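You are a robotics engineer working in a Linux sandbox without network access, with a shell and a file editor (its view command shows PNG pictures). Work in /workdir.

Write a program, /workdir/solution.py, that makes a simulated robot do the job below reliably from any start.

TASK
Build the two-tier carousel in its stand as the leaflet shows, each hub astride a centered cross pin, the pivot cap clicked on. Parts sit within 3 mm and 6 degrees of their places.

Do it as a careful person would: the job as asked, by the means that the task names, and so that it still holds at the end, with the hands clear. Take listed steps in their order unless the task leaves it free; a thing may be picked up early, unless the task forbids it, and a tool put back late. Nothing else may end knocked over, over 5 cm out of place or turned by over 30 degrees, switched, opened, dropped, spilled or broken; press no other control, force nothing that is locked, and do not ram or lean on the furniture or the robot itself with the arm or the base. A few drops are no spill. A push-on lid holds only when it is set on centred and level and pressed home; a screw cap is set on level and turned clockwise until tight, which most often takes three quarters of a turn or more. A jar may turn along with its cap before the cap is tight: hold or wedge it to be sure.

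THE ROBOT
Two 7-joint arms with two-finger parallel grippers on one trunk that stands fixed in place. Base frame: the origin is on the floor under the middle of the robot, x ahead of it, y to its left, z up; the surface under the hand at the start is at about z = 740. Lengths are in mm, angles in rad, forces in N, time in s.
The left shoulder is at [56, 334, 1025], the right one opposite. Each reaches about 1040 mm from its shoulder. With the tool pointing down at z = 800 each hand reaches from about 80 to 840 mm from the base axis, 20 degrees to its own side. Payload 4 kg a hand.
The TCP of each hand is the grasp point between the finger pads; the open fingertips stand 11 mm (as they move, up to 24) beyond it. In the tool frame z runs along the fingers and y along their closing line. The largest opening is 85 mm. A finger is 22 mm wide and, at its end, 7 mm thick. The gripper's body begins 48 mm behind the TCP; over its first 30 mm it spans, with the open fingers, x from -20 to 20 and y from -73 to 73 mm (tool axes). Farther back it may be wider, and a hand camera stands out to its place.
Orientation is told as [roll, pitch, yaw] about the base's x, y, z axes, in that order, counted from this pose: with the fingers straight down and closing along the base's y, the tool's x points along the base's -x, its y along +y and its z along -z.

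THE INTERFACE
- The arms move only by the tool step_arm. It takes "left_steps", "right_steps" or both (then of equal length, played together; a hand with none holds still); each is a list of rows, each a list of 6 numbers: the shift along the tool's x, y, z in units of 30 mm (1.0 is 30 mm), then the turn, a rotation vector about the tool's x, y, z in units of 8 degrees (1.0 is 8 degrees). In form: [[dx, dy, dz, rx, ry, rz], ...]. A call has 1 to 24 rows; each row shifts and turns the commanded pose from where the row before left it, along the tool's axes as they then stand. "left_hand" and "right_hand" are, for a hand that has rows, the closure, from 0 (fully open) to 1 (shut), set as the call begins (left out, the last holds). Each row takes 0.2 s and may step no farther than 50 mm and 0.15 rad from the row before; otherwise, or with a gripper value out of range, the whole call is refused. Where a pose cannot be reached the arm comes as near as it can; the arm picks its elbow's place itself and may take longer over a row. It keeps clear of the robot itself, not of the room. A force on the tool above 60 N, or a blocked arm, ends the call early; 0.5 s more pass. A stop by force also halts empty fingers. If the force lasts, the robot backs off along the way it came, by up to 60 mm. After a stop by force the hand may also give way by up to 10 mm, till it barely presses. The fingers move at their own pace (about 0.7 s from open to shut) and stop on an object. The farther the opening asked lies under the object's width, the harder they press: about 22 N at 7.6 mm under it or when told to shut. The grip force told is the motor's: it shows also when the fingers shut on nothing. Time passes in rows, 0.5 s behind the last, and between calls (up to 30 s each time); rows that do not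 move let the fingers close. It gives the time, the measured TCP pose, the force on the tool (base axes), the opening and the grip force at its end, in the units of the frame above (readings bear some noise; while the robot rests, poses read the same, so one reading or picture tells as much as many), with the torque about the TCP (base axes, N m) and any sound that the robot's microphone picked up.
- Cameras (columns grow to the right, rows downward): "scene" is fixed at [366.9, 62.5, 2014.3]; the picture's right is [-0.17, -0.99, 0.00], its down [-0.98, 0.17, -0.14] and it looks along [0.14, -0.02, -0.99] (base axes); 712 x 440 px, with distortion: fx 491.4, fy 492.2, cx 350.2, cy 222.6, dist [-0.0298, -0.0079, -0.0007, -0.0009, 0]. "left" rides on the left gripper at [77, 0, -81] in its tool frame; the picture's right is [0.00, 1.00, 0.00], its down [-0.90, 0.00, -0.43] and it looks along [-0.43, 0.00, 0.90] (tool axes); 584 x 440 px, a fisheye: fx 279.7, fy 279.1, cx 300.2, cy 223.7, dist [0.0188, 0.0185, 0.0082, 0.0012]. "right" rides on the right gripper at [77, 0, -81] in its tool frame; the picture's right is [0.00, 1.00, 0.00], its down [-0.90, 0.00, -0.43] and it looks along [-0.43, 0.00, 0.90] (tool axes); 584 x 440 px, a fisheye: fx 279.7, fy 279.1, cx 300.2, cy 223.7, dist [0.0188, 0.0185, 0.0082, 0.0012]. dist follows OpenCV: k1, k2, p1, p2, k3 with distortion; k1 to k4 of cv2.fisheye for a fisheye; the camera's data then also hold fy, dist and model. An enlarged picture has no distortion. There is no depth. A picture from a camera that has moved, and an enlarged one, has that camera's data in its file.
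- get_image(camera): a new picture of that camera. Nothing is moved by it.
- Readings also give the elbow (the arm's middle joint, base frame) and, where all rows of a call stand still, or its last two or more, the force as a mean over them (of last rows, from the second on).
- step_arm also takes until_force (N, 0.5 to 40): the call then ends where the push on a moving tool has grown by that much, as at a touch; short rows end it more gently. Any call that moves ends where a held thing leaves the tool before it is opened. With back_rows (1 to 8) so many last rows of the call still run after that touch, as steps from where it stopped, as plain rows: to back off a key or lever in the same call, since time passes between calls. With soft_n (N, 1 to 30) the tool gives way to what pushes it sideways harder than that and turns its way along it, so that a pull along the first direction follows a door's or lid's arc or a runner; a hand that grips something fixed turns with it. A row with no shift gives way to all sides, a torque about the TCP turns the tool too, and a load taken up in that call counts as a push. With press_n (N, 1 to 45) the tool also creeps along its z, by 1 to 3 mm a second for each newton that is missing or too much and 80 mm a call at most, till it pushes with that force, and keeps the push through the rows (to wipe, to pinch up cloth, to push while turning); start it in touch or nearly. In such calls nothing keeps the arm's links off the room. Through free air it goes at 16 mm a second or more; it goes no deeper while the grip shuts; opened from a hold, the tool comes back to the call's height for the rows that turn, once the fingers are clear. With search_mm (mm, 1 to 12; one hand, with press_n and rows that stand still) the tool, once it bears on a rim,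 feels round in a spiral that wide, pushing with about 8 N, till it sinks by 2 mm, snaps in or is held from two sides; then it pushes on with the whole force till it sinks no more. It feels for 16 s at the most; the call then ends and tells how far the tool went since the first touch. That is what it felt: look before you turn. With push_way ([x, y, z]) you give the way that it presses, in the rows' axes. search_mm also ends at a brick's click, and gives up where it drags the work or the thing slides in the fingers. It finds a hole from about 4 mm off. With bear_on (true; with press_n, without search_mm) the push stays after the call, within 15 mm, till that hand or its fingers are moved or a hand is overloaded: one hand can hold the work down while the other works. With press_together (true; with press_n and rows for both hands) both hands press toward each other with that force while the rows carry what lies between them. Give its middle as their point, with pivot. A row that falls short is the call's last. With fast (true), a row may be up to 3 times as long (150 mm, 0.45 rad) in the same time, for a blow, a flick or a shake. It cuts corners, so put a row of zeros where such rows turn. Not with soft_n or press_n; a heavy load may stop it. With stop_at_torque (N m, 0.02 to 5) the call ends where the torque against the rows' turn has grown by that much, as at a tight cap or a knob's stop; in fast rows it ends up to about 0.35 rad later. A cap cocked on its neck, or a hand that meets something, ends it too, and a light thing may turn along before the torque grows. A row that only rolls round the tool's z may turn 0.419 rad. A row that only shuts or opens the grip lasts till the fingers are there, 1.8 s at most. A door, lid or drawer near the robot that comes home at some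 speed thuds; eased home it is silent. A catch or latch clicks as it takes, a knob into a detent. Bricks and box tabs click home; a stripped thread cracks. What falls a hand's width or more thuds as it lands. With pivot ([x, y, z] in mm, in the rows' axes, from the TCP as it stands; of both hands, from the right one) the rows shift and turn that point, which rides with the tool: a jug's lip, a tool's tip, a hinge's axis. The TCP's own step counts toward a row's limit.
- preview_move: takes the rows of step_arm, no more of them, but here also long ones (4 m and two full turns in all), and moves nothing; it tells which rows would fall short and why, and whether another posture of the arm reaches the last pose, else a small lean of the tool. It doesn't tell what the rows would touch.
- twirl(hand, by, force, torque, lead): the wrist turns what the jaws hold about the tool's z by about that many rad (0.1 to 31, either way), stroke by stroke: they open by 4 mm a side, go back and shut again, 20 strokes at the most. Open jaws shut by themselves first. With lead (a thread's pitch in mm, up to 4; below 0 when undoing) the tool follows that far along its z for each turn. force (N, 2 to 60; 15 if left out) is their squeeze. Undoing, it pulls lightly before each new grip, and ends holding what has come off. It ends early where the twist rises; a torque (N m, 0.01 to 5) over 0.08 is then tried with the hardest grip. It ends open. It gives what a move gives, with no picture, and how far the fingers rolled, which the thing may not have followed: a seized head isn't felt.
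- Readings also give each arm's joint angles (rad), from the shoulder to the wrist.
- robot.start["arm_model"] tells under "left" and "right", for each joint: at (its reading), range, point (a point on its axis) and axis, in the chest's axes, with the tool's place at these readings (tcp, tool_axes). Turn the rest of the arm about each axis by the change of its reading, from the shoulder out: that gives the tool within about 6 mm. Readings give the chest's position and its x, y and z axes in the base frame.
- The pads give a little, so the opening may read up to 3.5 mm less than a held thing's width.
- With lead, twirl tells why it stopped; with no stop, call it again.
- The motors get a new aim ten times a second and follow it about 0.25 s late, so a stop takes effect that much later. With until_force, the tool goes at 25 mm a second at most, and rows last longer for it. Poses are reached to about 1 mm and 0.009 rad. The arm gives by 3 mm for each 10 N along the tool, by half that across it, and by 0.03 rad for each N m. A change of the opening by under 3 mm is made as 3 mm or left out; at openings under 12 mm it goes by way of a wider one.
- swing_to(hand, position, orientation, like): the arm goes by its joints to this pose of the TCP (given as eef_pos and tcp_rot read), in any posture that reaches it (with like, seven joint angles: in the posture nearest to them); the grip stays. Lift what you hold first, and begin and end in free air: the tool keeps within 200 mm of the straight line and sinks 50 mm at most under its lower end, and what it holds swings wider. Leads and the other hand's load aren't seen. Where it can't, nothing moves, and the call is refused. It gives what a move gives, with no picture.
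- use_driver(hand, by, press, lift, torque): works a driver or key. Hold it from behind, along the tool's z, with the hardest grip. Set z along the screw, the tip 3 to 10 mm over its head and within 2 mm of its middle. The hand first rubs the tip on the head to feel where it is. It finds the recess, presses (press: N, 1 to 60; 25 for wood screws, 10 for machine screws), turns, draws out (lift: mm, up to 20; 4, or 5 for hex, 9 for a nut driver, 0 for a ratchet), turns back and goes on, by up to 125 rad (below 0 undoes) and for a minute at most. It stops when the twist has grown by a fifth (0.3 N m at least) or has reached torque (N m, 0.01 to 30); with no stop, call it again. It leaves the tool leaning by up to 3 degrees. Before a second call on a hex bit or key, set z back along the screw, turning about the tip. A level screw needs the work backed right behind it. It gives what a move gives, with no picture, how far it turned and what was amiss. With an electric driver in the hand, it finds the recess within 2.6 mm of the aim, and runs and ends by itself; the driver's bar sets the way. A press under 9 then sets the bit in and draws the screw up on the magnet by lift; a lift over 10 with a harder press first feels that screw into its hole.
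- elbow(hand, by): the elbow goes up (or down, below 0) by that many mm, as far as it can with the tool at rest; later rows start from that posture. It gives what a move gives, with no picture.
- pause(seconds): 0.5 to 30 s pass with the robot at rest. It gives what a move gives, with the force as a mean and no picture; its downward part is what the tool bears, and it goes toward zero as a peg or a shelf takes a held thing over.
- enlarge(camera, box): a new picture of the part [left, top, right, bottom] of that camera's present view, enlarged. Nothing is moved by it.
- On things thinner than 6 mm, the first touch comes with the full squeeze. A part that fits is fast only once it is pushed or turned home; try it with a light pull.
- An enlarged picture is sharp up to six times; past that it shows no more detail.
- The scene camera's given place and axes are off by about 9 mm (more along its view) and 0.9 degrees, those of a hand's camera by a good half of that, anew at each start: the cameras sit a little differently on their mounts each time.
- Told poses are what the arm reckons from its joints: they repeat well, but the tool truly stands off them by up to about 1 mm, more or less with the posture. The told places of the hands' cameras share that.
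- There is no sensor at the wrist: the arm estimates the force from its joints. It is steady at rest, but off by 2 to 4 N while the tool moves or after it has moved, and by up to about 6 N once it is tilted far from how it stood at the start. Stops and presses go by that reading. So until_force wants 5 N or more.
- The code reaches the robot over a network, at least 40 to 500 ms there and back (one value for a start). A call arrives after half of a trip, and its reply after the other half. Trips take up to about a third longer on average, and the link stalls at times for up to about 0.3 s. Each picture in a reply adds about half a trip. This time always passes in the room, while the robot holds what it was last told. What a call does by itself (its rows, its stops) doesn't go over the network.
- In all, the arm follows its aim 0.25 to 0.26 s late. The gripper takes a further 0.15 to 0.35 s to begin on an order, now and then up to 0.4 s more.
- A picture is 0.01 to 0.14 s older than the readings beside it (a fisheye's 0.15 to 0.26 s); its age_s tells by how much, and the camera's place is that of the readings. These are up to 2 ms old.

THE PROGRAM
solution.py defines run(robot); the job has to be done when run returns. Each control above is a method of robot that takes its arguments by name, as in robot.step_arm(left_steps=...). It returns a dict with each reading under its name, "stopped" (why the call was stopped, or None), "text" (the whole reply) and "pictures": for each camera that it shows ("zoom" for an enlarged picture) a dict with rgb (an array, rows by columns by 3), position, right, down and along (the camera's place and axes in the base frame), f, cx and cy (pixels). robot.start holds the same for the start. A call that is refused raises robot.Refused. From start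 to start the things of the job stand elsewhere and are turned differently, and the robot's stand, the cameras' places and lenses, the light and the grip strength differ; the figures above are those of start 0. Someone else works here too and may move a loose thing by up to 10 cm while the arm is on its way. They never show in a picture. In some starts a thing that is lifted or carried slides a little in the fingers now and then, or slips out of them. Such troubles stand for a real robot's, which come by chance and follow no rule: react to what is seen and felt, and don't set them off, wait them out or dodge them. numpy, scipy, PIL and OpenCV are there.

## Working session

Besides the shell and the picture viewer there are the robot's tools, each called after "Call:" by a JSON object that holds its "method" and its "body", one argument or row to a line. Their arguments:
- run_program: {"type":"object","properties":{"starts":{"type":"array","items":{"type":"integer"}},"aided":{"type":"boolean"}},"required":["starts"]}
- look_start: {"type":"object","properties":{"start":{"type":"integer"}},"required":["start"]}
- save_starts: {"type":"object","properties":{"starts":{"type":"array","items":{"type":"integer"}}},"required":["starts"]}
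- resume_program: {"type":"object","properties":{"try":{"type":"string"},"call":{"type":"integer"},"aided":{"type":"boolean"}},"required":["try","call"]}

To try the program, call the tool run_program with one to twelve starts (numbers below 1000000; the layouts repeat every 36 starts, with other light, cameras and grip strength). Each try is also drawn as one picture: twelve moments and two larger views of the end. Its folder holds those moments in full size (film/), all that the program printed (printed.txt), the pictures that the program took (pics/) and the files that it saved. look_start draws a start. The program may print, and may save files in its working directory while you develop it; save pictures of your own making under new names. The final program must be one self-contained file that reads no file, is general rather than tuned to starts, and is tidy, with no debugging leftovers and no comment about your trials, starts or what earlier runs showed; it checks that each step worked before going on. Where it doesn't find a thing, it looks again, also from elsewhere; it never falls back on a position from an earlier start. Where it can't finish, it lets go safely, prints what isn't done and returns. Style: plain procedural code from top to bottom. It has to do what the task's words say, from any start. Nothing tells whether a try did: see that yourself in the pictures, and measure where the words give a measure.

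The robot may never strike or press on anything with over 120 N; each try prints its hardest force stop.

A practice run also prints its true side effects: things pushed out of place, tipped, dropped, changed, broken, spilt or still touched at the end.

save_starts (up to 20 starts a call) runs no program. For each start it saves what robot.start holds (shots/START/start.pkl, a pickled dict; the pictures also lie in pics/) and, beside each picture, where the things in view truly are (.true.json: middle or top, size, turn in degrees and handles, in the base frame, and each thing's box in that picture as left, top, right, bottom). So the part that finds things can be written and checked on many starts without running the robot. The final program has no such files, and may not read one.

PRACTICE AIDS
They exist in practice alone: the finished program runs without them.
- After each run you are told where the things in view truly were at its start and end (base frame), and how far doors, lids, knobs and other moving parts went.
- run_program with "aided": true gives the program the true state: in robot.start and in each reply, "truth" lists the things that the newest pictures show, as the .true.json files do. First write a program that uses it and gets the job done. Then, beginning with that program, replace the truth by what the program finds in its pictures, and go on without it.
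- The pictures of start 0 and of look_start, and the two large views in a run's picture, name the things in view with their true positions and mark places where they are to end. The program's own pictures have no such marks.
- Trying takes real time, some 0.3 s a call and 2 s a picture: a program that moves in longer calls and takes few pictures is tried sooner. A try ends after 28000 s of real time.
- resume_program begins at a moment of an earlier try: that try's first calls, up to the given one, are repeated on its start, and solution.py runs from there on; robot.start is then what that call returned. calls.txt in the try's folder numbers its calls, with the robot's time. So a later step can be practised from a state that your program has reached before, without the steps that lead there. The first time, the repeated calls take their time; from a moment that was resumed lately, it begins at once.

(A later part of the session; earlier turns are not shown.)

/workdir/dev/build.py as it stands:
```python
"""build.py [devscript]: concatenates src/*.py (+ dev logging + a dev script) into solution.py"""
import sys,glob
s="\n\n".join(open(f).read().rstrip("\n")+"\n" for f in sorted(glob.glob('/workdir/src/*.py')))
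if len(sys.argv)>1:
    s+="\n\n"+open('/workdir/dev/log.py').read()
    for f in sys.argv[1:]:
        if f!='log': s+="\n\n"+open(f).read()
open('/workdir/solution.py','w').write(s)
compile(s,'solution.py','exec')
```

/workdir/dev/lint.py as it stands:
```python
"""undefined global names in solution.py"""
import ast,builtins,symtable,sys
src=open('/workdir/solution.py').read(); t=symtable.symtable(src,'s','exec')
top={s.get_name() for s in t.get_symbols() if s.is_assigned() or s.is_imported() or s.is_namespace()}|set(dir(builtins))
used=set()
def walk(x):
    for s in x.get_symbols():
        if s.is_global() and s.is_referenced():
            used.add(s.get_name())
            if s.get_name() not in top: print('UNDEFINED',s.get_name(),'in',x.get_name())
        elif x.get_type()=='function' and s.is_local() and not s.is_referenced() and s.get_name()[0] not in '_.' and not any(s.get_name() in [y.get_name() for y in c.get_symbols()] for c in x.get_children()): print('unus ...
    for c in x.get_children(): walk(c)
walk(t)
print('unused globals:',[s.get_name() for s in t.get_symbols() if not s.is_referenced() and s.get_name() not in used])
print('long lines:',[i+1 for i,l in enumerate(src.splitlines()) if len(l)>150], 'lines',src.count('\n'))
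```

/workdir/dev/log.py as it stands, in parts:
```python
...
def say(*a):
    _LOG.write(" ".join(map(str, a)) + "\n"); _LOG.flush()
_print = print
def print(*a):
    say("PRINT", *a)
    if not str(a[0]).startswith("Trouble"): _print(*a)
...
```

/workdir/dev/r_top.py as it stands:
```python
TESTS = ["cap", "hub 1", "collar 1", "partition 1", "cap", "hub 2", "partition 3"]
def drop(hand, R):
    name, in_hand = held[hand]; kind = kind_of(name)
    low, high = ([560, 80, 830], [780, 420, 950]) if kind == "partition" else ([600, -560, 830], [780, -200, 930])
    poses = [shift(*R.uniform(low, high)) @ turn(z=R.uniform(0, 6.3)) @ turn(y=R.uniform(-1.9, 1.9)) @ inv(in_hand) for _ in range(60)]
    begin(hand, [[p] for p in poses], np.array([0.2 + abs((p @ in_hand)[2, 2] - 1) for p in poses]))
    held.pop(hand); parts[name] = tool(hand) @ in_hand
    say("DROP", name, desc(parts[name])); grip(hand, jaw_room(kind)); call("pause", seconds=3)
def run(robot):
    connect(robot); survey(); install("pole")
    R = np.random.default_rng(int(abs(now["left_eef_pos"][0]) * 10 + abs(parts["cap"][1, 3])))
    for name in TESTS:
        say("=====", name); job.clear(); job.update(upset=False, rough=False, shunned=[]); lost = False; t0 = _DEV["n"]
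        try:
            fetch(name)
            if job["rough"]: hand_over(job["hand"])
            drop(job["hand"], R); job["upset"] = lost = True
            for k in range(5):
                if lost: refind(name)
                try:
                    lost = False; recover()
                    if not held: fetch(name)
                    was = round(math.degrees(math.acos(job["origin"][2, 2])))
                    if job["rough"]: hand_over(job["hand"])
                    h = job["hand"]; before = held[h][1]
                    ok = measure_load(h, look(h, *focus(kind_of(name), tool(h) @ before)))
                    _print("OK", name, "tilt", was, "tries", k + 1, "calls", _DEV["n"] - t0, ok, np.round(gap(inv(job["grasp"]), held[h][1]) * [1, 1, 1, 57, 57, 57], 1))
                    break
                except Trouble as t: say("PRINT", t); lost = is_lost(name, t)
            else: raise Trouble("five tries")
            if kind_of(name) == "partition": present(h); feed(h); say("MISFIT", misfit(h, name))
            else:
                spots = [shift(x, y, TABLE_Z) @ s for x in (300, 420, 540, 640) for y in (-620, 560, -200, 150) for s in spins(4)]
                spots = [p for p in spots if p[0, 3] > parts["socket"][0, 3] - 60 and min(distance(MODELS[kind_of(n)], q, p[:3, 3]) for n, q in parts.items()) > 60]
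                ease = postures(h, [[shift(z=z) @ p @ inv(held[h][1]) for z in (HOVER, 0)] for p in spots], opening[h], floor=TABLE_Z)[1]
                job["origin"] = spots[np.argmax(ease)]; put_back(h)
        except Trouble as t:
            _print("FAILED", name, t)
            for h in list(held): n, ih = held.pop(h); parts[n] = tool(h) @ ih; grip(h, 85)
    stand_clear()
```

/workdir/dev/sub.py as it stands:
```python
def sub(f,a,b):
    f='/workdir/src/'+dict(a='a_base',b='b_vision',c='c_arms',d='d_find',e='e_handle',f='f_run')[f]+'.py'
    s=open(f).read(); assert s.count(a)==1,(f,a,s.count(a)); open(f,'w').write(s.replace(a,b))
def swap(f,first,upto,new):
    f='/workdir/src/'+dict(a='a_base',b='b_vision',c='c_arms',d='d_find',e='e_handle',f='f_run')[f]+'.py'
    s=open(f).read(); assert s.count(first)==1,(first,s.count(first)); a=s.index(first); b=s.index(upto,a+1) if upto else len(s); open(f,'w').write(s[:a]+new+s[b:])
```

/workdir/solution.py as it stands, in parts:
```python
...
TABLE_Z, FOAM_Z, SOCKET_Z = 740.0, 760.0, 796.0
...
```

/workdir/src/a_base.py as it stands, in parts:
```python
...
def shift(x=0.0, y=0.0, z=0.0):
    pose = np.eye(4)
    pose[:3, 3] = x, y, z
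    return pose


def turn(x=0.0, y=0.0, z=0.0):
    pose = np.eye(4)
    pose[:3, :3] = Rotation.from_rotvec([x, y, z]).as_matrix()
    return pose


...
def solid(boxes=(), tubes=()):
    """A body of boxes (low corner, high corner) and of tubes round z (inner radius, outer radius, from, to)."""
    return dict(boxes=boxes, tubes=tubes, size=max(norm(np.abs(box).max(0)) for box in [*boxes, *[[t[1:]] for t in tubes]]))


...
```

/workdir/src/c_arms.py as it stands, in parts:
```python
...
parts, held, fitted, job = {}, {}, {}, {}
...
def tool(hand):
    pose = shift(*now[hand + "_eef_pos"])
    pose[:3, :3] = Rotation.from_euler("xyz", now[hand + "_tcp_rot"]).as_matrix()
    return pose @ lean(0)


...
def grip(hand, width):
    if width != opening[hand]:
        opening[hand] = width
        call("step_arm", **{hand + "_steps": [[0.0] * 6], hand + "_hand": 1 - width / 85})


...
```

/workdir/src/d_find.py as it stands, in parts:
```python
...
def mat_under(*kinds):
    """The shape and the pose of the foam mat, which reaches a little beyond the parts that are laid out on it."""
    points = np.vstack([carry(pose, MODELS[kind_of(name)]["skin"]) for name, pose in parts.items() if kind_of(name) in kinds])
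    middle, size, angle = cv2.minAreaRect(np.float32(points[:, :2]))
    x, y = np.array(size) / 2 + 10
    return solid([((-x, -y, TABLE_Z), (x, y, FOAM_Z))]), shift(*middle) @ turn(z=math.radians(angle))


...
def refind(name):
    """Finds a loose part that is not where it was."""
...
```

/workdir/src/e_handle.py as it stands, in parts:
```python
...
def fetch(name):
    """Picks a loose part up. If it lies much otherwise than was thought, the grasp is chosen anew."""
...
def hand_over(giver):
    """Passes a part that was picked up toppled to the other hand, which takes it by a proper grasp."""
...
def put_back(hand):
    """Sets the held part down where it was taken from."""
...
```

View /workdir/dev/m.png

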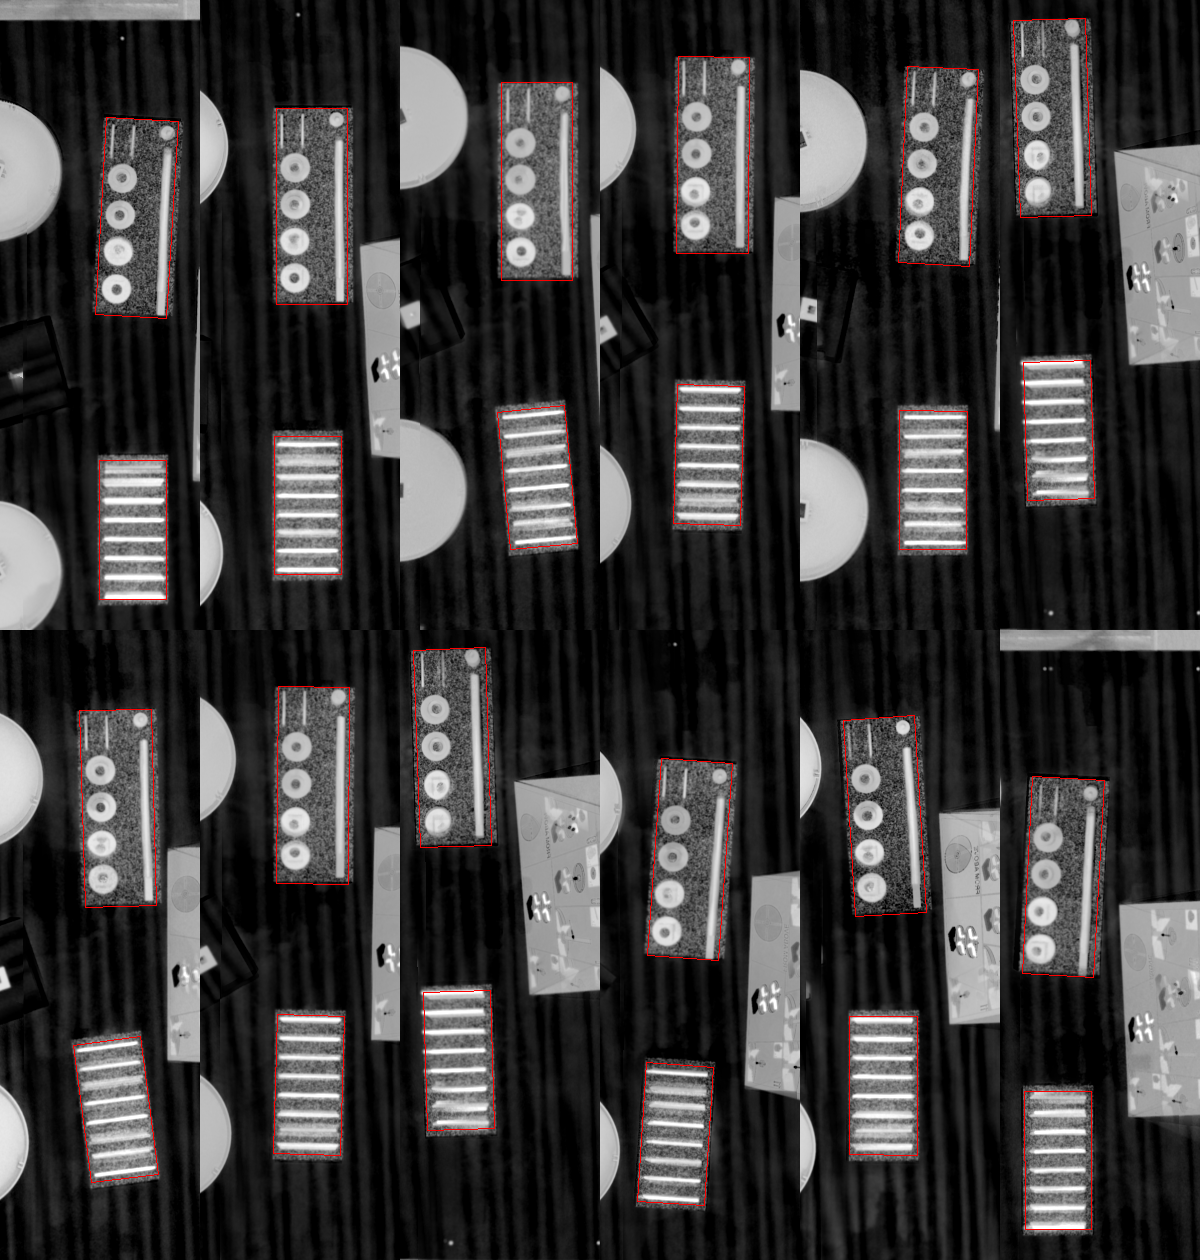

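```bash
cd /workdir && python3 - <<'E'
exec(open('/workdir/dev/sub.py').read())
sub('d','''    x, y = np.array(size) / 2 + 10
    return solid([((-x, -y, TABLE_Z), (x, y, FOAM_Z))]), shift(*middle) @ turn(z=math.radians(angle))''','''    x, y = np.array(size) / 2 + 13
    return solid([((-x, -y, TABLE_Z - FOAM_Z), (x, y, 0))]), shift(*middle, FOAM_Z) @ turn(z=math.radians(angle))''')
s=open('/workdir/dev/r_top.py').read()
s=s.replace('''            fetch(name)
            if job["rough"]: hand_over(job["hand"])
            drop(''','''            try: fetch(name)
            except Lost: refind(name); job["upset"] = True; fetch(name)
            if job["rough"]: hand_over(job["hand"])
            drop(''')
s=s.replace('for k in range(5):','for k in range(7):').replace('"tries", k + 1,','"at", np.round(at), "tries", k + 1,').replace('''was = round(''','''at = job["origin"][:3, 3]; was = round(''')
s=s.replace('''                job["origin"] = spots[np.argmax(ease)]; put_back(h)''','''                job["origin"] = spots[np.argmax(ease)]
                try: put_back(h)
                except NoWay: _print("(no spot)"); n, ih = held.pop(h); parts[n] = tool(h) @ ih; grip(h, 85); parts.pop(n)''')
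s=s.replace('TESTS = ["cap", "hub 1", "collar 1", "partition 1", "cap", "hub 2", "partition 3"]','TESTS = ["cap", "hub 1", "collar 1", "partition 1", "cap", "hub 2", "collar 2", "cap"]')
s=s.replace('''        say("=====", name); job.clear()''','''        if name not in parts: continue
        say("=====", name); job.clear()''')
open('/workdir/dev/r_top.py','w').write(s)
E
python3 dev/build.py dev/r_top.py; python3 dev/lint.py | grep -v unused
```

```text
long lines: [1697, 1700, 1704, 1706, 1717, 1731, 1732, 1746, 1753, 1760, 1794, 1801] lines 1809
```

Call:
{"method": "run_program", "body": {
  "starts": [36,39,42,43]
}}

```text
start 36: the program ran to its end; ended at 1725 s after 1391 calls; force stops 0; side effects: none; picture: runs/032_start36/film.png
truly, at the start (base frame, mm): carousel stand middle [530.0, 46.0, 768.0], turned 164.0 degrees; carousel pole middle [823.0, -237.0, 781.0], turned 3.0 degrees; cross pin middle [723.0, -421.0, 775.0], turned -87.0 degrees; tray hub middle [731.0, -125.0, 778.0], turned -87.0 degrees; carousel tray middle [481.0, 442.0, 753.0], turned -121.0 degrees; tray partition middle [765.0, 486.0, 771.0], turned 0.0 degrees; tray partition middle [765.0, 450.0, 771.0], turned 0.0 degrees; tray partition middle [765.0, 414.0, 771.0], turned 0.0 degrees; tray partition middle [765.0, 378.0, 771.0], turned 0.0 degrees; retaining collar middle [740.0, -271.0, 769.0], turned -87.0 degrees; cross pin middle [763.0, -418.0, 775.0], turned -87.0 degrees; tray hub middle [736.0, -197.0, 778.0], turned -87.0 degrees; carousel tray middle [481.0, -360.0, 753.0], turned 20.0 degrees; tray partition middle [765.0, 342.0, 771.0], turned 0.0 degrees; tray partition middle [765.0, 306.0, 771.0], turned 0.0 degrees; tray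 partition middle [765.0, 270.0, 771.0], turned 0.0 degrees
truly, at the end (base frame, mm): carousel stand middle [530.0, 46.0, 768.0], turned 164.0 degrees; carousel pole middle [530.0, 46.0, 914.0], turned 164.0 degrees; cross pin middle [723.0, -421.0, 775.0], turned -87.0 degrees; tray hub middle [512.0, -434.0, 762.0], turned 108.0 degrees; carousel tray middle [481.0, 442.0, 753.0], turned -121.0 degrees; tray partition middle [522.0, 511.0, 769.0], turned -121.0 degrees; tray partition middle [765.0, 450.0, 771.0], turned 0.0 degrees; tray partition middle [765.0, 414.0, 771.0], turned 0.0 degrees; tray partition middle [765.0, 378.0, 771.0], turned 0.0 degrees; retaining collar middle [540.0, -620.0, 749.0], turned -39.0 degrees; cross pin middle [763.0, -418.0, 775.0], turned -87.0 degrees; tray hub middle [640.0, -198.0, 758.0], turned 0.0 degrees; carousel tray middle [481.0, -360.0, 753.0], turned 20.0 degrees; tray partition middle [765.0, 342.0, 771.0], turned 0.0 degrees; tray partition middle [765.0, 306.0, 771.0], turned 0.0 degrees; tray partition middle [765.0, 270.0, 771.0], turned 0.0 degrees
OK cap tilt 89 at [ 601. -201.  753.] tries 1 calls 62 True [ 0.   0.2 -2.4  0.   0.1 -0. ]
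OK hub 1 tilt 125 at [ 671. -661.  773.] tries 1 calls 103 True [ 0.1  0.1 -2.8  0.  -0.5 -0. ]
(no spot)
OK collar 1 tilt 0 at [ 669. -573.  740.] tries 1 calls 61 True [ 0.   0.2  0.4 -0.   0.   0. ]
OK partition 1 tilt 90 at [654. 229. 742.] tries 1 calls 75 True [ 0.3 -0.1 -0.9  0.   0.  -0.1]
FAILED cap a cap is not to be found
OK hub 2 tilt 126 at [ 735. -197.  792.] tries 1 calls 86 True [-0.4 -0.1 -3.3 -0.1  0.1 -0. ]
OK collar 2 tilt 180 at [ 515. -578.  758.] tries 1 calls 72 True [-0.8  0.1 -4.4 -0.  -0.3  0. ]
(no spot)
FAILED cap neither hand can take the cap to its place

start 39: the program ran to its end; ended at 1747 s after 1693 calls; force stops 0; side effects: none; picture: runs/032_start39/film.png
truly, at the start (base frame, mm): carousel stand middle [470.0, -72.0, 768.0], turned -153.0 degrees; carousel pole middle [836.0, -303.0, 781.0], turned -1.0 degrees; cross pin middle [722.0, -478.0, 775.0], turned -91.0 degrees; tray hub middle [754.0, -184.0, 778.0], turned -91.0 degrees; carousel tray middle [489.0, 381.0, 753.0], turned -100.0 degrees; tray partition middle [765.0, 386.0, 771.0], turned 0.0 degrees; tray partition middle [765.0, 350.0, 771.0], turned 0.0 degrees; tray partition middle [765.0, 314.0, 771.0], turned 0.0 degrees; tray partition middle [765.0, 278.0, 771.0], turned 0.0 degrees; retaining collar middle [751.0, -331.0, 769.0], turned -91.0 degrees; cross pin middle [762.0, -479.0, 775.0], turned -91.0 degrees; tray hub middle [752.0, -257.0, 778.0], turned -91.0 degrees; carousel tray middle [496.0, -409.0, 753.0], turned 27.0 degrees; tray partition middle [765.0, 242.0, 771.0], turned 0.0 degrees; tray partition middle [765.0, 206.0, 771.0], turned 0.0 degrees; tray partition middle [765.0, 170.0, 771.0], turned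 0.0 degrees
truly, at the end (base frame, mm): carousel stand middle [470.0, -72.0, 768.0], turned -153.0 degrees; carousel pole middle [471.0, -72.0, 914.0], turned 27.0 degrees; cross pin middle [723.0, -465.0, 773.0], turned -91.0 degrees; tray hub middle [640.0, -200.0, 758.0], turned -90.0 degrees; carousel tray middle [489.0, 382.0, 753.0], turned -101.0 degrees; tray partition middle [664.0, 227.0, 742.0], turned -96.0 degrees; tray partition middle [765.0, 352.0, 771.0], turned 0.0 degrees; tray partition middle [765.0, 316.0, 771.0], turned 0.0 degrees; tray partition middle [765.0, 280.0, 771.0], turned 0.0 degrees; retaining collar middle [541.0, 149.0, 749.0], turned 7.0 degrees; cross pin middle [763.0, -479.0, 775.0], turned -91.0 degrees; tray hub middle [640.0, 561.0, 758.0], turned -91.0 degrees; carousel tray middle [496.0, -408.0, 753.0], turned 27.0 degrees; tray partition middle [765.0, 246.0, 771.0], turned 0.0 degrees; tray partition middle [412.0, 397.0, 769.0], turned 169.0 degrees; tray partition middle [766.0, 171.0, 771.0], turned 0.0 degrees
FAILED cap a cap is not to be found
OK hub 1 tilt 125 at [ 636. -584.  772.] tries 1 calls 111 True [-0.6 -0.1 -1.8 -0.  -0.4 -0. ]
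OK collar 1 tilt 162 at [ 723. -505.  782.] tries 1 calls 81 True [ 0.2  0.4 -1.2  0.2 -0.1  0. ]
OK partition 1 tilt 0 at [766. 210. 770.] tries 1 calls 55 True [-1.2  0.2 -0.1 -0.   0.  -0. ]
FAILED cap the cap is not where it was
OK hub 2 tilt 172 at [ 658. -441.  779.] tries 1 calls 85 True [ 0.   0.  -1.5  0.2 -0.  -0. ]
OK collar 2 tilt 3 at [421. 151. 738.] tries 6 calls 332 True [-1.1  2.4 -0.   0.9  1.1  0. ]
FAILED cap the cap is not where it was

start 42: the program ran to its end; ended at 2638 s after 2042 calls; force stops 0; side effects: none; picture: runs/032_start42/film.png
truly, at the start (base frame, mm): carousel stand middle [517.0, 8.0, 768.0], turned 121.0 degrees; carousel pole middle [842.0, -210.0, 781.0], turned 0.0 degrees; cross pin middle [733.0, -388.0, 775.0], turned -90.0 degrees; tray hub middle [757.0, -93.0, 778.0], turned -90.0 degrees; carousel tray middle [510.0, 456.0, 753.0], turned 79.0 degrees; tray partition middle [775.0, 484.0, 771.0], turned 0.0 degrees; tray partition middle [775.0, 448.0, 771.0], turned 0.0 degrees; tray partition middle [775.0, 412.0, 771.0], turned 0.0 degrees; tray partition middle [775.0, 376.0, 771.0], turned 0.0 degrees; retaining collar middle [757.0, -240.0, 769.0], turned -90.0 degrees; cross pin middle [773.0, -388.0, 775.0], turned -90.0 degrees; tray hub middle [757.0, -166.0, 778.0], turned -90.0 degrees; carousel tray middle [504.0, -367.0, 753.0], turned 172.0 degrees; tray partition middle [775.0, 340.0, 771.0], turned 0.0 degrees; tray partition middle [775.0, 304.0, 771.0], turned 0.0 degrees; tray partition middle [775.0, 268.0, 771.0], turned 0.0 degrees
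truly, at the end (base frame, mm): carousel stand middle [517.0, 8.0, 768.0], turned 121.0 degrees; carousel pole middle [517.0, 8.0, 913.0], turned 121.0 degrees; cross pin middle [732.0, -388.0, 775.0], turned -90.0 degrees; tray hub middle [757.0, -85.0, 778.0], turned -90.0 degrees; carousel tray middle [510.0, 456.0, 753.0], turned 78.0 degrees; tray partition middle [559.0, 412.0, 746.0], turned -118.0 degrees; tray partition middle [775.0, 448.0, 771.0], turned 0.0 degrees; tray partition middle [775.0, 412.0, 771.0], turned 0.0 degrees; tray partition middle [775.0, 376.0, 771.0], turned 0.0 degrees; retaining collar middle [743.0, -372.0, 782.0], turned 13.0 degrees; cross pin middle [773.0, -388.0, 775.0], turned -90.0 degrees; tray hub middle [740.0, -555.0, 762.0], turned -112.0 degrees; carousel tray middle [504.0, -367.0, 753.0], turned 172.0 degrees; tray partition middle [775.0, 340.0, 771.0], turned 0.0 degrees; tray partition middle [775.0, 304.0, 771.0], turned 0.0 degrees; tray partition middle [775.0, 268.0, 771.0], turned 0.0 degrees
FAILED cap five tries
FAILED hub 1 the hub 1 slipped out of the fingers
OK collar 1 tilt 0 at [ 757. -312.  761.] tries 3 calls 184 True [-0.4  0.1  1.3 -0.1 -0.1 -0. ]
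OK partition 1 tilt 0 at [776. 231. 771.] tries 1 calls 94 True [ 0.3  0.2  0.5 -0.  -0.   0. ]
FAILED cap neither hand can take the cap to its place
FAILED hub 2 a hub is not to be found
FAILED collar 2 neither hand can take the collar 2 to its place
FAILED cap neither hand can take the cap to its place

start 43: the program ran to its end; ended at 3738 s after 2921 calls; force stops 0; side effects: none; picture: runs/032_start43/film.png
truly, at the start (base frame, mm): carousel stand middle [414.0, -157.0, 768.0], turned 81.0 degrees; carousel pole middle [780.0, -404.0, 781.0], turned -2.0 degrees; cross pin middle [664.0, -577.0, 775.0], turned -92.0 degrees; tray hub middle [700.0, -283.0, 778.0], turned -92.0 degrees; carousel tray middle [439.0, 162.0, 753.0], turned 165.0 degrees; tray partition middle [733.0, 285.0, 771.0], turned -5.0 degrees; tray partition middle [730.0, 249.0, 771.0], turned -5.0 degrees; tray partition middle [727.0, 213.0, 771.0], turned -5.0 degrees; tray partition middle [724.0, 178.0, 771.0], turned -5.0 degrees; retaining collar middle [694.0, -430.0, 769.0], turned -92.0 degrees; cross pin middle [704.0, -579.0, 775.0], turned -92.0 degrees; tray hub middle [697.0, -356.0, 778.0], turned -92.0 degrees; carousel tray middle [462.0, -492.0, 753.0], turned -101.0 degrees; tray partition middle [721.0, 142.0, 771.0], turned -5.0 degrees; tray partition middle [718.0, 106.0, 771.0], turned -5.0 degrees; tray partition middle [716.0, 70.0, 771.0], turned -5.0 degrees
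truly, at the end (base frame, mm): carousel stand middle [414.0, -158.0, 768.0], turned 81.0 degrees; carousel pole middle [414.0, -157.0, 913.0], turned -10.0 degrees; cross pin middle [664.0, -577.0, 775.0], turned -92.0 degrees; tray hub middle [540.0, 562.0, 758.0], turned -90.0 degrees; carousel tray middle [439.0, 162.0, 753.0], turned 165.0 degrees; tray partition middle [459.0, 238.0, 769.0], turned 75.0 degrees; tray partition middle [730.0, 249.0, 771.0], turned -5.0 degrees; tray partition middle [727.0, 213.0, 771.0], turned -5.0 degrees; tray partition middle [724.0, 178.0, 771.0], turned -5.0 degrees; retaining collar middle [640.0, 560.0, 749.0], turned -46.0 degrees; cross pin middle [704.0, -579.0, 775.0], turned -92.0 degrees; tray hub middle [640.0, -199.0, 758.0], turned 90.0 degrees; carousel tray middle [462.0, -492.0, 753.0], turned -101.0 degrees; tray partition middle [721.0, 142.0, 771.0], turned -5.0 degrees; tray partition middle [718.0, 106.0, 771.0], turned -5.0 degrees; tray partition middle [716.0, 70.0, 771.0], turned -5.0 degrees
FAILED cap five tries
OK hub 1 tilt 120 at [ 658. -206.  772.] tries 2 calls 327 True [ 0.8  0.2 -2.2  0.7  0.7 -0.1]
OK collar 1 tilt 178 at [ 671. -403.  779.] tries 1 calls 93 True [ 0.3 -0.1 -1.8 -0.1 -0.1 -0. ]
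OK partition 1 tilt 90 at [796. 474. 742.] tries 1 calls 72 True [ 0.3 -0.1 -0.5  0.4 -0.  -0.2]
FAILED cap neither hand can take the cap to its place
OK hub 2 tilt 0 at [ 715. -366.  759.] tries 1 calls 67 True [-0.7  0.1  1.  -0.  -0.2 -0. ]
FAILED collar 2 a collar is not to be found
FAILED cap a cap is not to be found
```

```bash
cd /workdir; for s in 36 39 42 43; do echo "#### $s"; awk '/===== cap/{p=1} /===== (hub|collar|partition)/{p=0} p' runs/032_start$s/log.txt | grep "=====\|DROP\|REFOUND\|TROUBLE\|SLIP\|sightings.*(\[\|  fit.* cap v" | cut -c1-190 | head -48; done
```

```text
#### 36
===== cap
   fit12 cap v[149, 152] s=0.59 d=[ 0.34  0.29  0.36 -0.01 -0.   -0.  ] [ 829.7  -436.2   760.29] rpy [-0.01 -0.   57.3 ] 0.2s
   fit13 cap v[156] s=0.63 d=[ 0.04 -0.14 -0.03  0.    0.   -0.  ] [ 829.74 -436.34  760.26] rpy [-0.01 -0.01 57.3 ] 0.1s
   fit14 cap v[159] s=0.65 d=[ 0.08  0.01  0.01 -0.01  0.   -0.  ] [ 829.81 -436.33  760.27] rpy [-0.01  0.   57.3 ] 0.1s
DROP cap [ 733.06 -343.19  913.83] rpy [-179.58   80.82    1.31]
  sightings ['cap'] 773 tilt 90 [([610.0, -210.0], 0.43)]
  sightings ['cap'] 753 tilt 90 [([601.0, -201.0], 0.65)]
  sightings ['cap'] 782 tilt 129 [([611.0, -203.0], 0.33)]
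  sightings ['cap'] 762 tilt 129 [([607.0, -195.0], 0.37)]
REFOUND cap [ 601.23 -201.05  753.54] rpy [  89.91    0.01 -173.88]
   fit15 cap v[179, 182] s=0.75 d=[-0.78  0.43 -0.31  0.74  0.08 -0.12] [ 600.43 -200.62  753.04] rpy [  89.17    0.01 -174.  ] 0.2s
   fit16 cap v[179, 182] s=0.48 d=[-0.62 -1.38 -7.17 -9.72 -1.04 -0.33] [ 600.45 -200.95  751.78] rpy [  79.75    2.15 -174.21] 0.2s
   fit17 cap v[179, 182] s=0.44 d=[-0.71  0.05 -7.33 -1.41 -0.36  0.64] [ 600.3  -200.64  751.6 ] rpy [  79.27  -15.92 -171.92] 0.2s
   fit18 cap v[179, 182] s=0.73 d=[-0.95  1.61 -8.1   8.84  0.83 -1.44] [ 600.42 -200.6   753.01] rpy [  88.97  -18.25 -173.74] 0.2s
   fit19 cap v[179, 182] s=0.28 d=[-0.39 -2.59 -7.   -1.79 -0.7  -0.81] [ 600.49 -202.26  759.91] rpy [ 111.71   -1.56 -175.11] 0.2s
   fit20 cap v[179, 182] s=0.51 d=[-0.72  1.52 -8.32  8.51  0.73  0.67] [ 600.27 -200.65  753.85] rpy [  93.16   16.39 -173.97] 0.2s
   fit21 cap v[179, 182] s=0.44 d=[-0.78  0.19 -7.13  2.14  0.32 -0.66] [ 600.53 -200.97  751.83] rpy [  79.24   18.11 -176.6 ] 0.2s
   fit22 cap v[186] s=0.82 d=[0.08 0.03 0.1  0.   0.   0.  ] [ 600.5  -200.59  753.14] rpy [  89.17    0.01 -174.  ] 0.1s
   fit23 cap v[189] s=0.78 d=[ 0.1  -0.04 -0.05  0.    0.    0.  ] [ 600.6  -200.63  753.09] rpy [  89.16    0.01 -174.  ] 0.1s
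===== cap
   fit84 cap v[500, 503] s=0.57 d=[ 1.62  0.71 -0.16  0.01 -0.01  0.  ] [ 641.35 -199.48  740.71] rpy [-0.28  0.01  0.19] 0.2s
   fit85 cap v[507] s=0.61 d=[-0.07 -0.06 -0.09 -0.   -0.01  0.  ] [ 641.28 -199.54  740.63] rpy [-0.28  0.    0.19] 0.1s
   fit86 cap v[510] s=0.64 d=[-0.27 -0.15 -0.25  0.01 -0.01  0.  ] [ 641.01 -199.68  740.38] rpy [-0.27 -0.    0.19] 0.1s
DROP cap [ 775.63 -439.9   908.96] rpy [-176.72   85.51  -96.84]
  sightings ['cap'] 773 tilt 90 [([333.0, -262.0], np.float32(0.35))]
  sightings ['cap'] 753 tilt 90 [([324.0, -250.0], np.float32(0.32))]
  sightings ['cap'] 773 tilt 90 [([746.0, 326.0], np.float32(0.31)), ([773.0, 351.0], np.float32(0.32))]
  sightings ['cap'] 753 tilt 90 [([775.0, 325.0], np.float32(0.3))]
  sightings ['cap'] 782 tilt 129 [([771.0, 328.0], np.float32(0.38)), ([814.0, 327.0], np.float32(0.31))]
  sightings ['cap'] 762 tilt 129 [([769.0, 324.0], np.float32(0.34)), ([800.0, 430.0], np.float32(0.32))]
TROUBLE in search a cap is not to be found
===== cap
   fit116 cap v[1092, 1095] s=0.24 d=[-9.83  2.77 -0.22 -0.01 -0.   -1.91] [ 765.31 -437.03  908.75] rpy [-176.69   85.5   -98.72] 0.3s
TROUBLE in hover the cap is not where it was
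  sightings ['cap'] 773 tilt 90 [([332.0, -261.0], np.float32(0.35))]
  sightings ['cap'] 753 tilt 90 [([324.0, -250.0], np.float32(0.35))]
  sightings ['cap'] 773 tilt 90 [([248.0, -127.0], np.float32(0.31))]
  sightings ['cap'] 762 tilt 129 [([853.0, 229.0], 0.41), ([850.0, 255.0], np.float32(0.37))]
REFOUND cap [852.56 229.29 761.84] rpy [129.47  -0.01 -67.97]
TROUBLE in hover neither hand can take the cap to its place
#### 39
===== cap
   fit12 cap v[151, 154] s=0.54 d=[ 0.07  0.27  0.2   0.01 -0.01  0.  ] [ 827.09 -503.21  760.16] rpy [ -0.02   0.03 148.97] 0.2s
   fit13 cap v[158] s=0.53 d=[-0.06 -0.1   0.16  0.   -0.01  0.  ] [ 827.03 -503.31  760.31] rpy [ -0.02   0.04 148.97] 0.1s
   fit14 cap v[161] s=0.69 d=[ 0.01  0.04 -0.19  0.    0.    0.  ] [ 827.04 -503.27  760.13] rpy [ -0.03   0.04 148.97] 0.1s
DROP cap [ 616.18 -425.46  843.  ] rpy [  0.59 -83.22  18.28]
  sightings ['cap'] 773 tilt 90 [([895.0, 119.0], 0.4), ([752.0, 167.0], np.float32(0.33))]
  sightings ['cap'] 753 tilt 90 [([762.0, 108.0], np.float32(0.36))]
  sightings ['cap'] 782 tilt 129 [([740.0, 220.0], np.float32(0.3))]
  sightings ['cap'] 773 tilt 90 [([247.0, 357.0], np.float32(0.3))]
  sightings ['cap'] 753 tilt 90 [([233.0, 356.0], np.float32(0.31))]
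  sightings ['cap'] 773 tilt 90 [([739.0, 361.0], np.float32(0.33))]
  sightings ['cap'] 753 tilt 90 [([784.0, 360.0], np.float32(0.31))]
  sightings ['cap'] 782 tilt 129 [([724.0, 370.0], np.float32(0.3))]
TROUBLE in search a cap is not to be found
===== cap
   fit80 cap v[848, 851] s=0.02 d=[ 1.37  0.    0.01 -0.    0.    0.04] [ 617.55 -425.45  843.01] rpy [  0.59 -83.22  18.33] 0.1s
TROUBLE in hover the cap is not where it was
  sightings ['cap'] 773 tilt 90 [([333.0, -261.0], np.float32(0.34))]
  sightings ['cap'] 773 tilt 90 [([247.0, -37.0], np.float32(0.32))]
  sightings ['cap'] 753 tilt 90 [([233.0, -34.0], np.float32(0.36))]
  sightings ['cap'] 773 tilt 90 [([658.0, 198.0], 0.3), ([895.0, 119.0], 0.43)]
  sightings ['cap'] 753 tilt 90 [([653.0, 201.0], 0.31)]
  sightings ['cap'] 773 tilt 90 [([635.0, 185.0], 0.65)]
  sightings ['cap'] 753 tilt 90 [([643.0, 177.0], 0.68)]
  sightings ['cap'] 782 tilt 129 [([231.0, 378.0], np.float32(0.47))]
  sightings ['cap'] 762 tilt 129 [([218.0, 380.0], np.float32(0.49))]
REFOUND cap [642.78 177.04 753.52] rpy [ 90.    -0.   174.35]
   fit81 cap v[1188, 1191] s=0.36 d=[ -3.8  -21.65   0.38  -5.17   0.51   0.08] [639.01 155.44 755.26] rpy [ 95.19   0.   174.43] 0.2s
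   fit82 cap v[1188, 1191] s=0.13 d=[ 2.01  1.12  0.23 -0.2   0.06  0.3 ] [644.86 178.92 756.83] rpy [ 70.24  -1.98 174.99] 0.2s
   fit83 cap v[1188, 1191] s=0.12 d=[ 1.52 -1.64  0.22  0.02  0.1   0.36] [644.19 175.51 759.65] rpy [ 81.43 -18.31 176.09] 0.2s
   fit84 cap v[1188, 1191] s=0.23 d=[ 1.31 -4.25  0.3   1.11  0.08 -0.02] [644.64 172.9  764.39] rpy [100.88 -16.4  172.94] 0.1s
   fit85 cap v[1188, 1191] s=0.25 d=[ 1.24 -3.2   0.24  9.36 -0.71  0.22] [643.93 172.9  764.24] rpy [100.58   1.77 174.61] 0.2s
   fit86 cap v[1188, 1191] s=0.19 d=[ 1.43 -2.94  0.3   2.1   0.05  0.59] [643.95 173.96 763.33] rpy [ 96.37  18.   175.63] 0.1s
   fit87 cap v[1188, 1191] s=0.12 d=[ 1.96 -0.35  0.02 -0.01  0.2   0.05] [645.11 176.88 758.65] rpy [ 78.03  15.99 172.7 ] 0.2s
TROUBLE in hover the cap is not where it was
===== cap
   fit152 cap v[1632, 1635] s=0.19 d=[ -7.52 -21.01   0.6    0.02  -0.     0.65] [635.43 156.02 754.12] rpy [ 89.99  -0.   175.  ] 0.2s
TROUBLE in hover the cap is not where it was
  sightings ['cap'] 773 tilt 90 [([477.0, 81.0], 0.48), ([783.0, 268.0], 0.3)]
  sightings ['cap'] 753 tilt 90 [([454.0, 88.0], 0.58), ([799.0, 252.0], 0.37)]
  sightings ['cap'] 782 tilt 129 [([488.0, 82.0], 0.6), ([808.0, 263.0], 0.33)]
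  sightings ['cap'] 762 tilt 129 [([476.0, 81.0], 0.62), ([780.0, 265.0], 0.31)]
REFOUND cap [475.93  80.93 762.01] rpy [ 129.48   -0.   -131.66]
   fit153 cap v[1688, 1691] s=0.03 d=[ 1.41  0.33 -0.22  0.04  0.18  0.07] [477.38  81.27 761.76] rpy [ 129.32   -0.09 -131.59] 0.2s
   fit154 cap v[1688, 1691] s=0.02 d=[ 0.08 -0.29 -0.03  0.02 -0.03 -0.03] [475.99  77.83 766.92] rpy [ 115.85   14.87 -133.48] 0.3s
   fit155 cap v[1688, 1691] s=0.03 d=[ 0.78 -0.57 -0.24  0.03  0.01 -0.04] [478.95  79.05 765.5 ] rpy [ 109.78   -3.96 -131.01] 0.2s
   fit156 cap v[1688, 1691] s=0.11 d=[ 5.41 11.68  4.06 -4.21 -3.32  0.93] [483.11  95.5  773.33] rpy [ 128.52  -19.99 -131.5 ] 0.2s
   fit157 cap v[1688, 1691] s=0.04 d=[-0.91  0.98  0.3  -0.25 -0.22  0.05] [474.95  85.69 772.27] rpy [ 143.46  -14.87 -133.49] 0.2s
#### 42
===== cap
   fit12 cap v[149, 152] s=0.56 d=[0.08 0.27 0.39 0.   0.01 0.  ] [ 837.53 -409.4   760.35] rpy [ 0.    0.01 68.76] 0.2s
   fit13 cap v[156] s=0.60 d=[ 0.05 -0.07  0.12  0.   -0.   -0.  ] [ 837.58 -409.47  760.47] rpy [ 0.    0.   68.76] 0.1s
   fit14 cap v[159] s=0.58 d=[ 0.08 -0.1  -0.11 -0.    0.    0.  ] [ 837.66 -409.57  760.36] rpy [ 0.    0.01 68.76] 0.1s
DROP cap [ 757.97 -239.06  885.79] rpy [-179.06   78.91  -57.76]
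  sightings ['cap'] 773 tilt 90 [([876.0, -125.0], 0.55)]
  sightings ['cap'] 753 tilt 90 [([879.0, -117.0], 0.36)]
  sightings ['cap'] 782 tilt 129 [([870.0, -127.0], 0.44)]
  sightings ['cap'] 762 tilt 129 [([865.0, -118.0], 0.38)]
REFOUND cap [ 875.55 -124.59  773.58] rpy [ 89.96   0.   -97.75]
TROUBLE in hover neither hand can take the cap to its place
  sightings ['cap'] 773 tilt 90 [([876.0, -125.0], 0.55)]
  sightings ['cap'] 753 tilt 90 [([879.0, -117.0], 0.35)]
  sightings ['cap'] 782 tilt 129 [([870.0, -127.0], 0.44)]
  sightings ['cap'] 762 tilt 129 [([862.0, -118.0], 0.37)]
REFOUND cap [ 875.55 -124.6   773.59] rpy [ 89.96   0.   -97.79]
TROUBLE in hover neither hand can take the cap to its place
  sightings ['cap'] 773 tilt 90 [([876.0, -125.0], 0.55)]
  sightings ['cap'] 753 tilt 90 [([880.0, -118.0], 0.34)]
  sightings ['cap'] 782 tilt 129 [([870.0, -127.0], 0.45)]
  sightings ['cap'] 762 tilt 129 [([872.0, -127.0], 0.34)]
REFOUND cap [ 875.59 -124.58  773.59] rpy [ 89.97   0.   -97.79]
TROUBLE in hover neither hand can take the cap to its place
  sightings ['cap'] 773 tilt 90 [([876.0, -125.0], 0.55)]
  sightings ['cap'] 753 tilt 90 [([879.0, -117.0], 0.34)]
  sightings ['cap'] 782 tilt 129 [([870.0, -127.0], 0.43)]
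  sightings ['cap'] 762 tilt 129 [([875.0, -110.0], 0.33)]
  sightings ['cap'] 773 tilt 90 [([876.0, -125.0], 0.57), ([568.0, -216.0], np.float32(0.32))]
  sightings ['cap'] 753 tilt 90 [([866.0, -121.0], 0.34), ([563.0, -213.0], np.float32(0.33))]
  sightings ['cap'] 782 tilt 129 [([869.0, -129.0], np.float32(0.4))]
  sightings ['cap'] 762 tilt 129 [([873.0, -107.0], 0.32)]
  sightings ['cap'] 773 tilt 90 [([875.0, -125.0], 0.58)]
  sightings ['cap'] 753 tilt 90 [([882.0, -123.0], 0.35)]
  sightings ['cap'] 782 tilt 129 [([872.0, -125.0], 0.45)]
  sightings ['cap'] 762 tilt 129 [([879.0, -123.0], 0.35)]
REFOUND cap [ 875.19 -124.79  773.55] rpy [ 89.96   0.   -97.46]
TROUBLE in hover neither hand can take the cap to its place
  sightings ['cap'] 773 tilt 90 [([875.0, -125.0], 0.53)]
  sightings ['cap'] 753 tilt 90 [([879.0, -118.0], 0.35)]
  sightings ['cap'] 782 tilt 129 [([870.0, -127.0], 0.44)]
  sightings ['cap'] 762 tilt 129 [([862.0, -118.0], 0.34)]
  sightings ['cap'] 773 tilt 90 [([875.0, -125.0], 0.55), ([570.0, -216.0], np.float32(0.37))]
  sightings ['cap'] 753 tilt 90 [([882.0, -112.0], 0.32), ([562.0, -212.0], np.float32(0.38))]
  sightings ['cap'] 782 tilt 129 [([868.0, -129.0], np.float32(0.39))]
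  sightings ['cap'] 773 tilt 90 [([875.0, -124.0], 0.58)]
  sightings ['cap'] 753 tilt 90 [([874.0, -137.0], 0.35)]
  sightings ['cap'] 782 tilt 129 [([872.0, -125.0], np.float32(0.44))]
  sightings ['cap'] 762 tilt 129 [([879.0, -123.0], 0.35)]
#### 43
===== cap
   fit12 cap v[149, 152] s=0.48 d=[ 0.03  0.15 -0.12 -0.    0.   -0.  ] [ 768.32 -604.17  759.91] rpy [ -0.     0.02 148.97] 0.2s
   fit13 cap v[156] s=0.54 d=[ 0.15 -0.01  0.02 -0.   -0.    0.  ] [ 768.47 -604.19  759.93] rpy [ -0.     0.02 148.97] 0.1s
   fit14 cap v[159] s=0.70 d=[ 0.1  -0.04 -0.03  0.    0.    0.  ] [ 768.57 -604.22  759.9 ] rpy [ -0.01   0.01 148.97] 0.1s
DROP cap [ 633.59 -451.32  872.86] rpy [  -0.6   -79.72 -113.51]
  sightings ['cap'] 773 tilt 90 [([662.0, -476.0], 0.51)]
  sightings ['cap'] 753 tilt 90 [([676.0, -481.0], 0.32)]
  sightings ['cap'] 782 tilt 129 [([665.0, -473.0], 0.41)]
  sightings ['cap'] 762 tilt 129 [([673.0, -464.0], 0.35)]
REFOUND cap [ 661.76 -475.79  773.64] rpy [ 89.98   0.   133.32]
TROUBLE in hover neither hand can take the cap to its place
  sightings ['cap'] 773 tilt 90 [([662.0, -476.0], 0.5)]
  sightings ['cap'] 753 tilt 90 [([671.0, -465.0], 0.38)]
  sightings ['cap'] 782 tilt 129 [([665.0, -473.0], 0.41)]
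  sightings ['cap'] 762 tilt 129 [([673.0, -464.0], 0.35)]
REFOUND cap [ 661.75 -475.78  773.6 ] rpy [ 89.98   0.   133.3 ]
TROUBLE in hover neither hand can take the cap to its place
  sightings ['cap'] 773 tilt 90 [([662.0, -476.0], 0.51)]
  sightings ['cap'] 753 tilt 90 [([676.0, -481.0], 0.32)]
  sightings ['cap'] 782 tilt 129 [([665.0, -473.0], 0.41)]
  sightings ['cap'] 762 tilt 129 [([673.0, -464.0], 0.35)]
  sightings ['cap'] 773 tilt 90 [([662.0, -476.0], 0.46)]
  sightings ['cap'] 753 tilt 90 [([673.0, -461.0], 0.4)]
  sightings ['cap'] 782 tilt 129 [([667.0, -473.0], 0.35)]
  sightings ['cap'] 762 tilt 129 [([676.0, -471.0], 0.36)]
  sightings ['cap'] 753 tilt 90 [([673.0, -470.0], 0.37)]
  sightings ['cap'] 782 tilt 129 [([663.0, -471.0], 0.32)]
REFOUND cap [ 661.75 -475.78  773.64] rpy [ 89.98   0.   133.33]
TROUBLE in hover neither hand can take the cap to its place
  sightings ['cap'] 773 tilt 90 [([662.0, -475.0], 0.53)]
  sightings ['cap'] 753 tilt 90 [([659.0, -476.0], 0.32)]
  sightings ['cap'] 782 tilt 129 [([665.0, -473.0], 0.42)]
  sightings ['cap'] 773 tilt 90 [([662.0, -476.0], 0.48)]
  sightings ['cap'] 753 tilt 90 [([680.0, -475.0], 0.35)]
  sightings ['cap'] 782 tilt 129 [([679.0, -461.0], 0.35)]
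  sightings ['cap'] 762 tilt 129 [([659.0, -466.0], 0.35)]
  sightings ['cap'] 773 tilt 90 [([662.0, -475.0], 0.49)]
  sightings ['cap'] 753 tilt 90 [([674.0, -469.0], 0.36)]
  sightings ['cap'] 782 tilt 129 [([673.0, -462.0], 0.32)]
REFOUND cap [ 661.88 -475.39  773.59] rpy [ 89.97   0.   133.39]
TROUBLE in hover neither hand can take the cap to its place
  sightings ['cap'] 773 tilt 90 [([662.0, -476.0], 0.52)]
  sightings ['cap'] 782 tilt 129 [([665.0, -473.0], 0.45)]
  sightings ['cap'] 762 tilt 129 [([673.0, -464.0], 0.36)]
  sightings ['cap'] 773 tilt 90 [([662.0, -476.0], 0.47)]
  sightings ['cap'] 753 tilt 90 [([672.0, -461.0], 0.39)]
  sightings ['cap'] 782 tilt 129 [([667.0, -473.0], 0.35)]
  sightings ['cap'] 762 tilt 129 [([676.0, -471.0], 0.36)]
```

```bash
cd /workdir && ls runs/032_start36/film | tail -5; python3 - <<'E'
import cv2,glob,numpy as np
ims=[]
for s in (36,39):
    f=sorted(glob.glob(f'/workdir/runs/032_start{s}/film/*'))
    print(f[-3:])
    im=cv2.imread(f'/workdir/runs/032_start{s}/film.png'); print(im.shape)
    ims.append(im[int(im.shape[0]*0.55):])
cv2.imwrite('/workdir/dev/m.png',np.vstack(ims))
E
```

```text
07_752s.png
08_931s.png
09_1146s.png
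10_1414s.png
11_1725s.png
['/workdir/runs/032_start36/film/09_1146s.png', '/workdir/runs/032_start36/film/10_1414s.png', '/workdir/runs/032_start36/film/11_1725s.png']
(1000, 1280, 3)
['/workdir/runs/032_start39/film/09_1206s.png', '/workdir/runs/032_start39/film/10_1490s.png', '/workdir/runs/032_start39/film/11_1747s.png']
(1000, 1280, 3)
```

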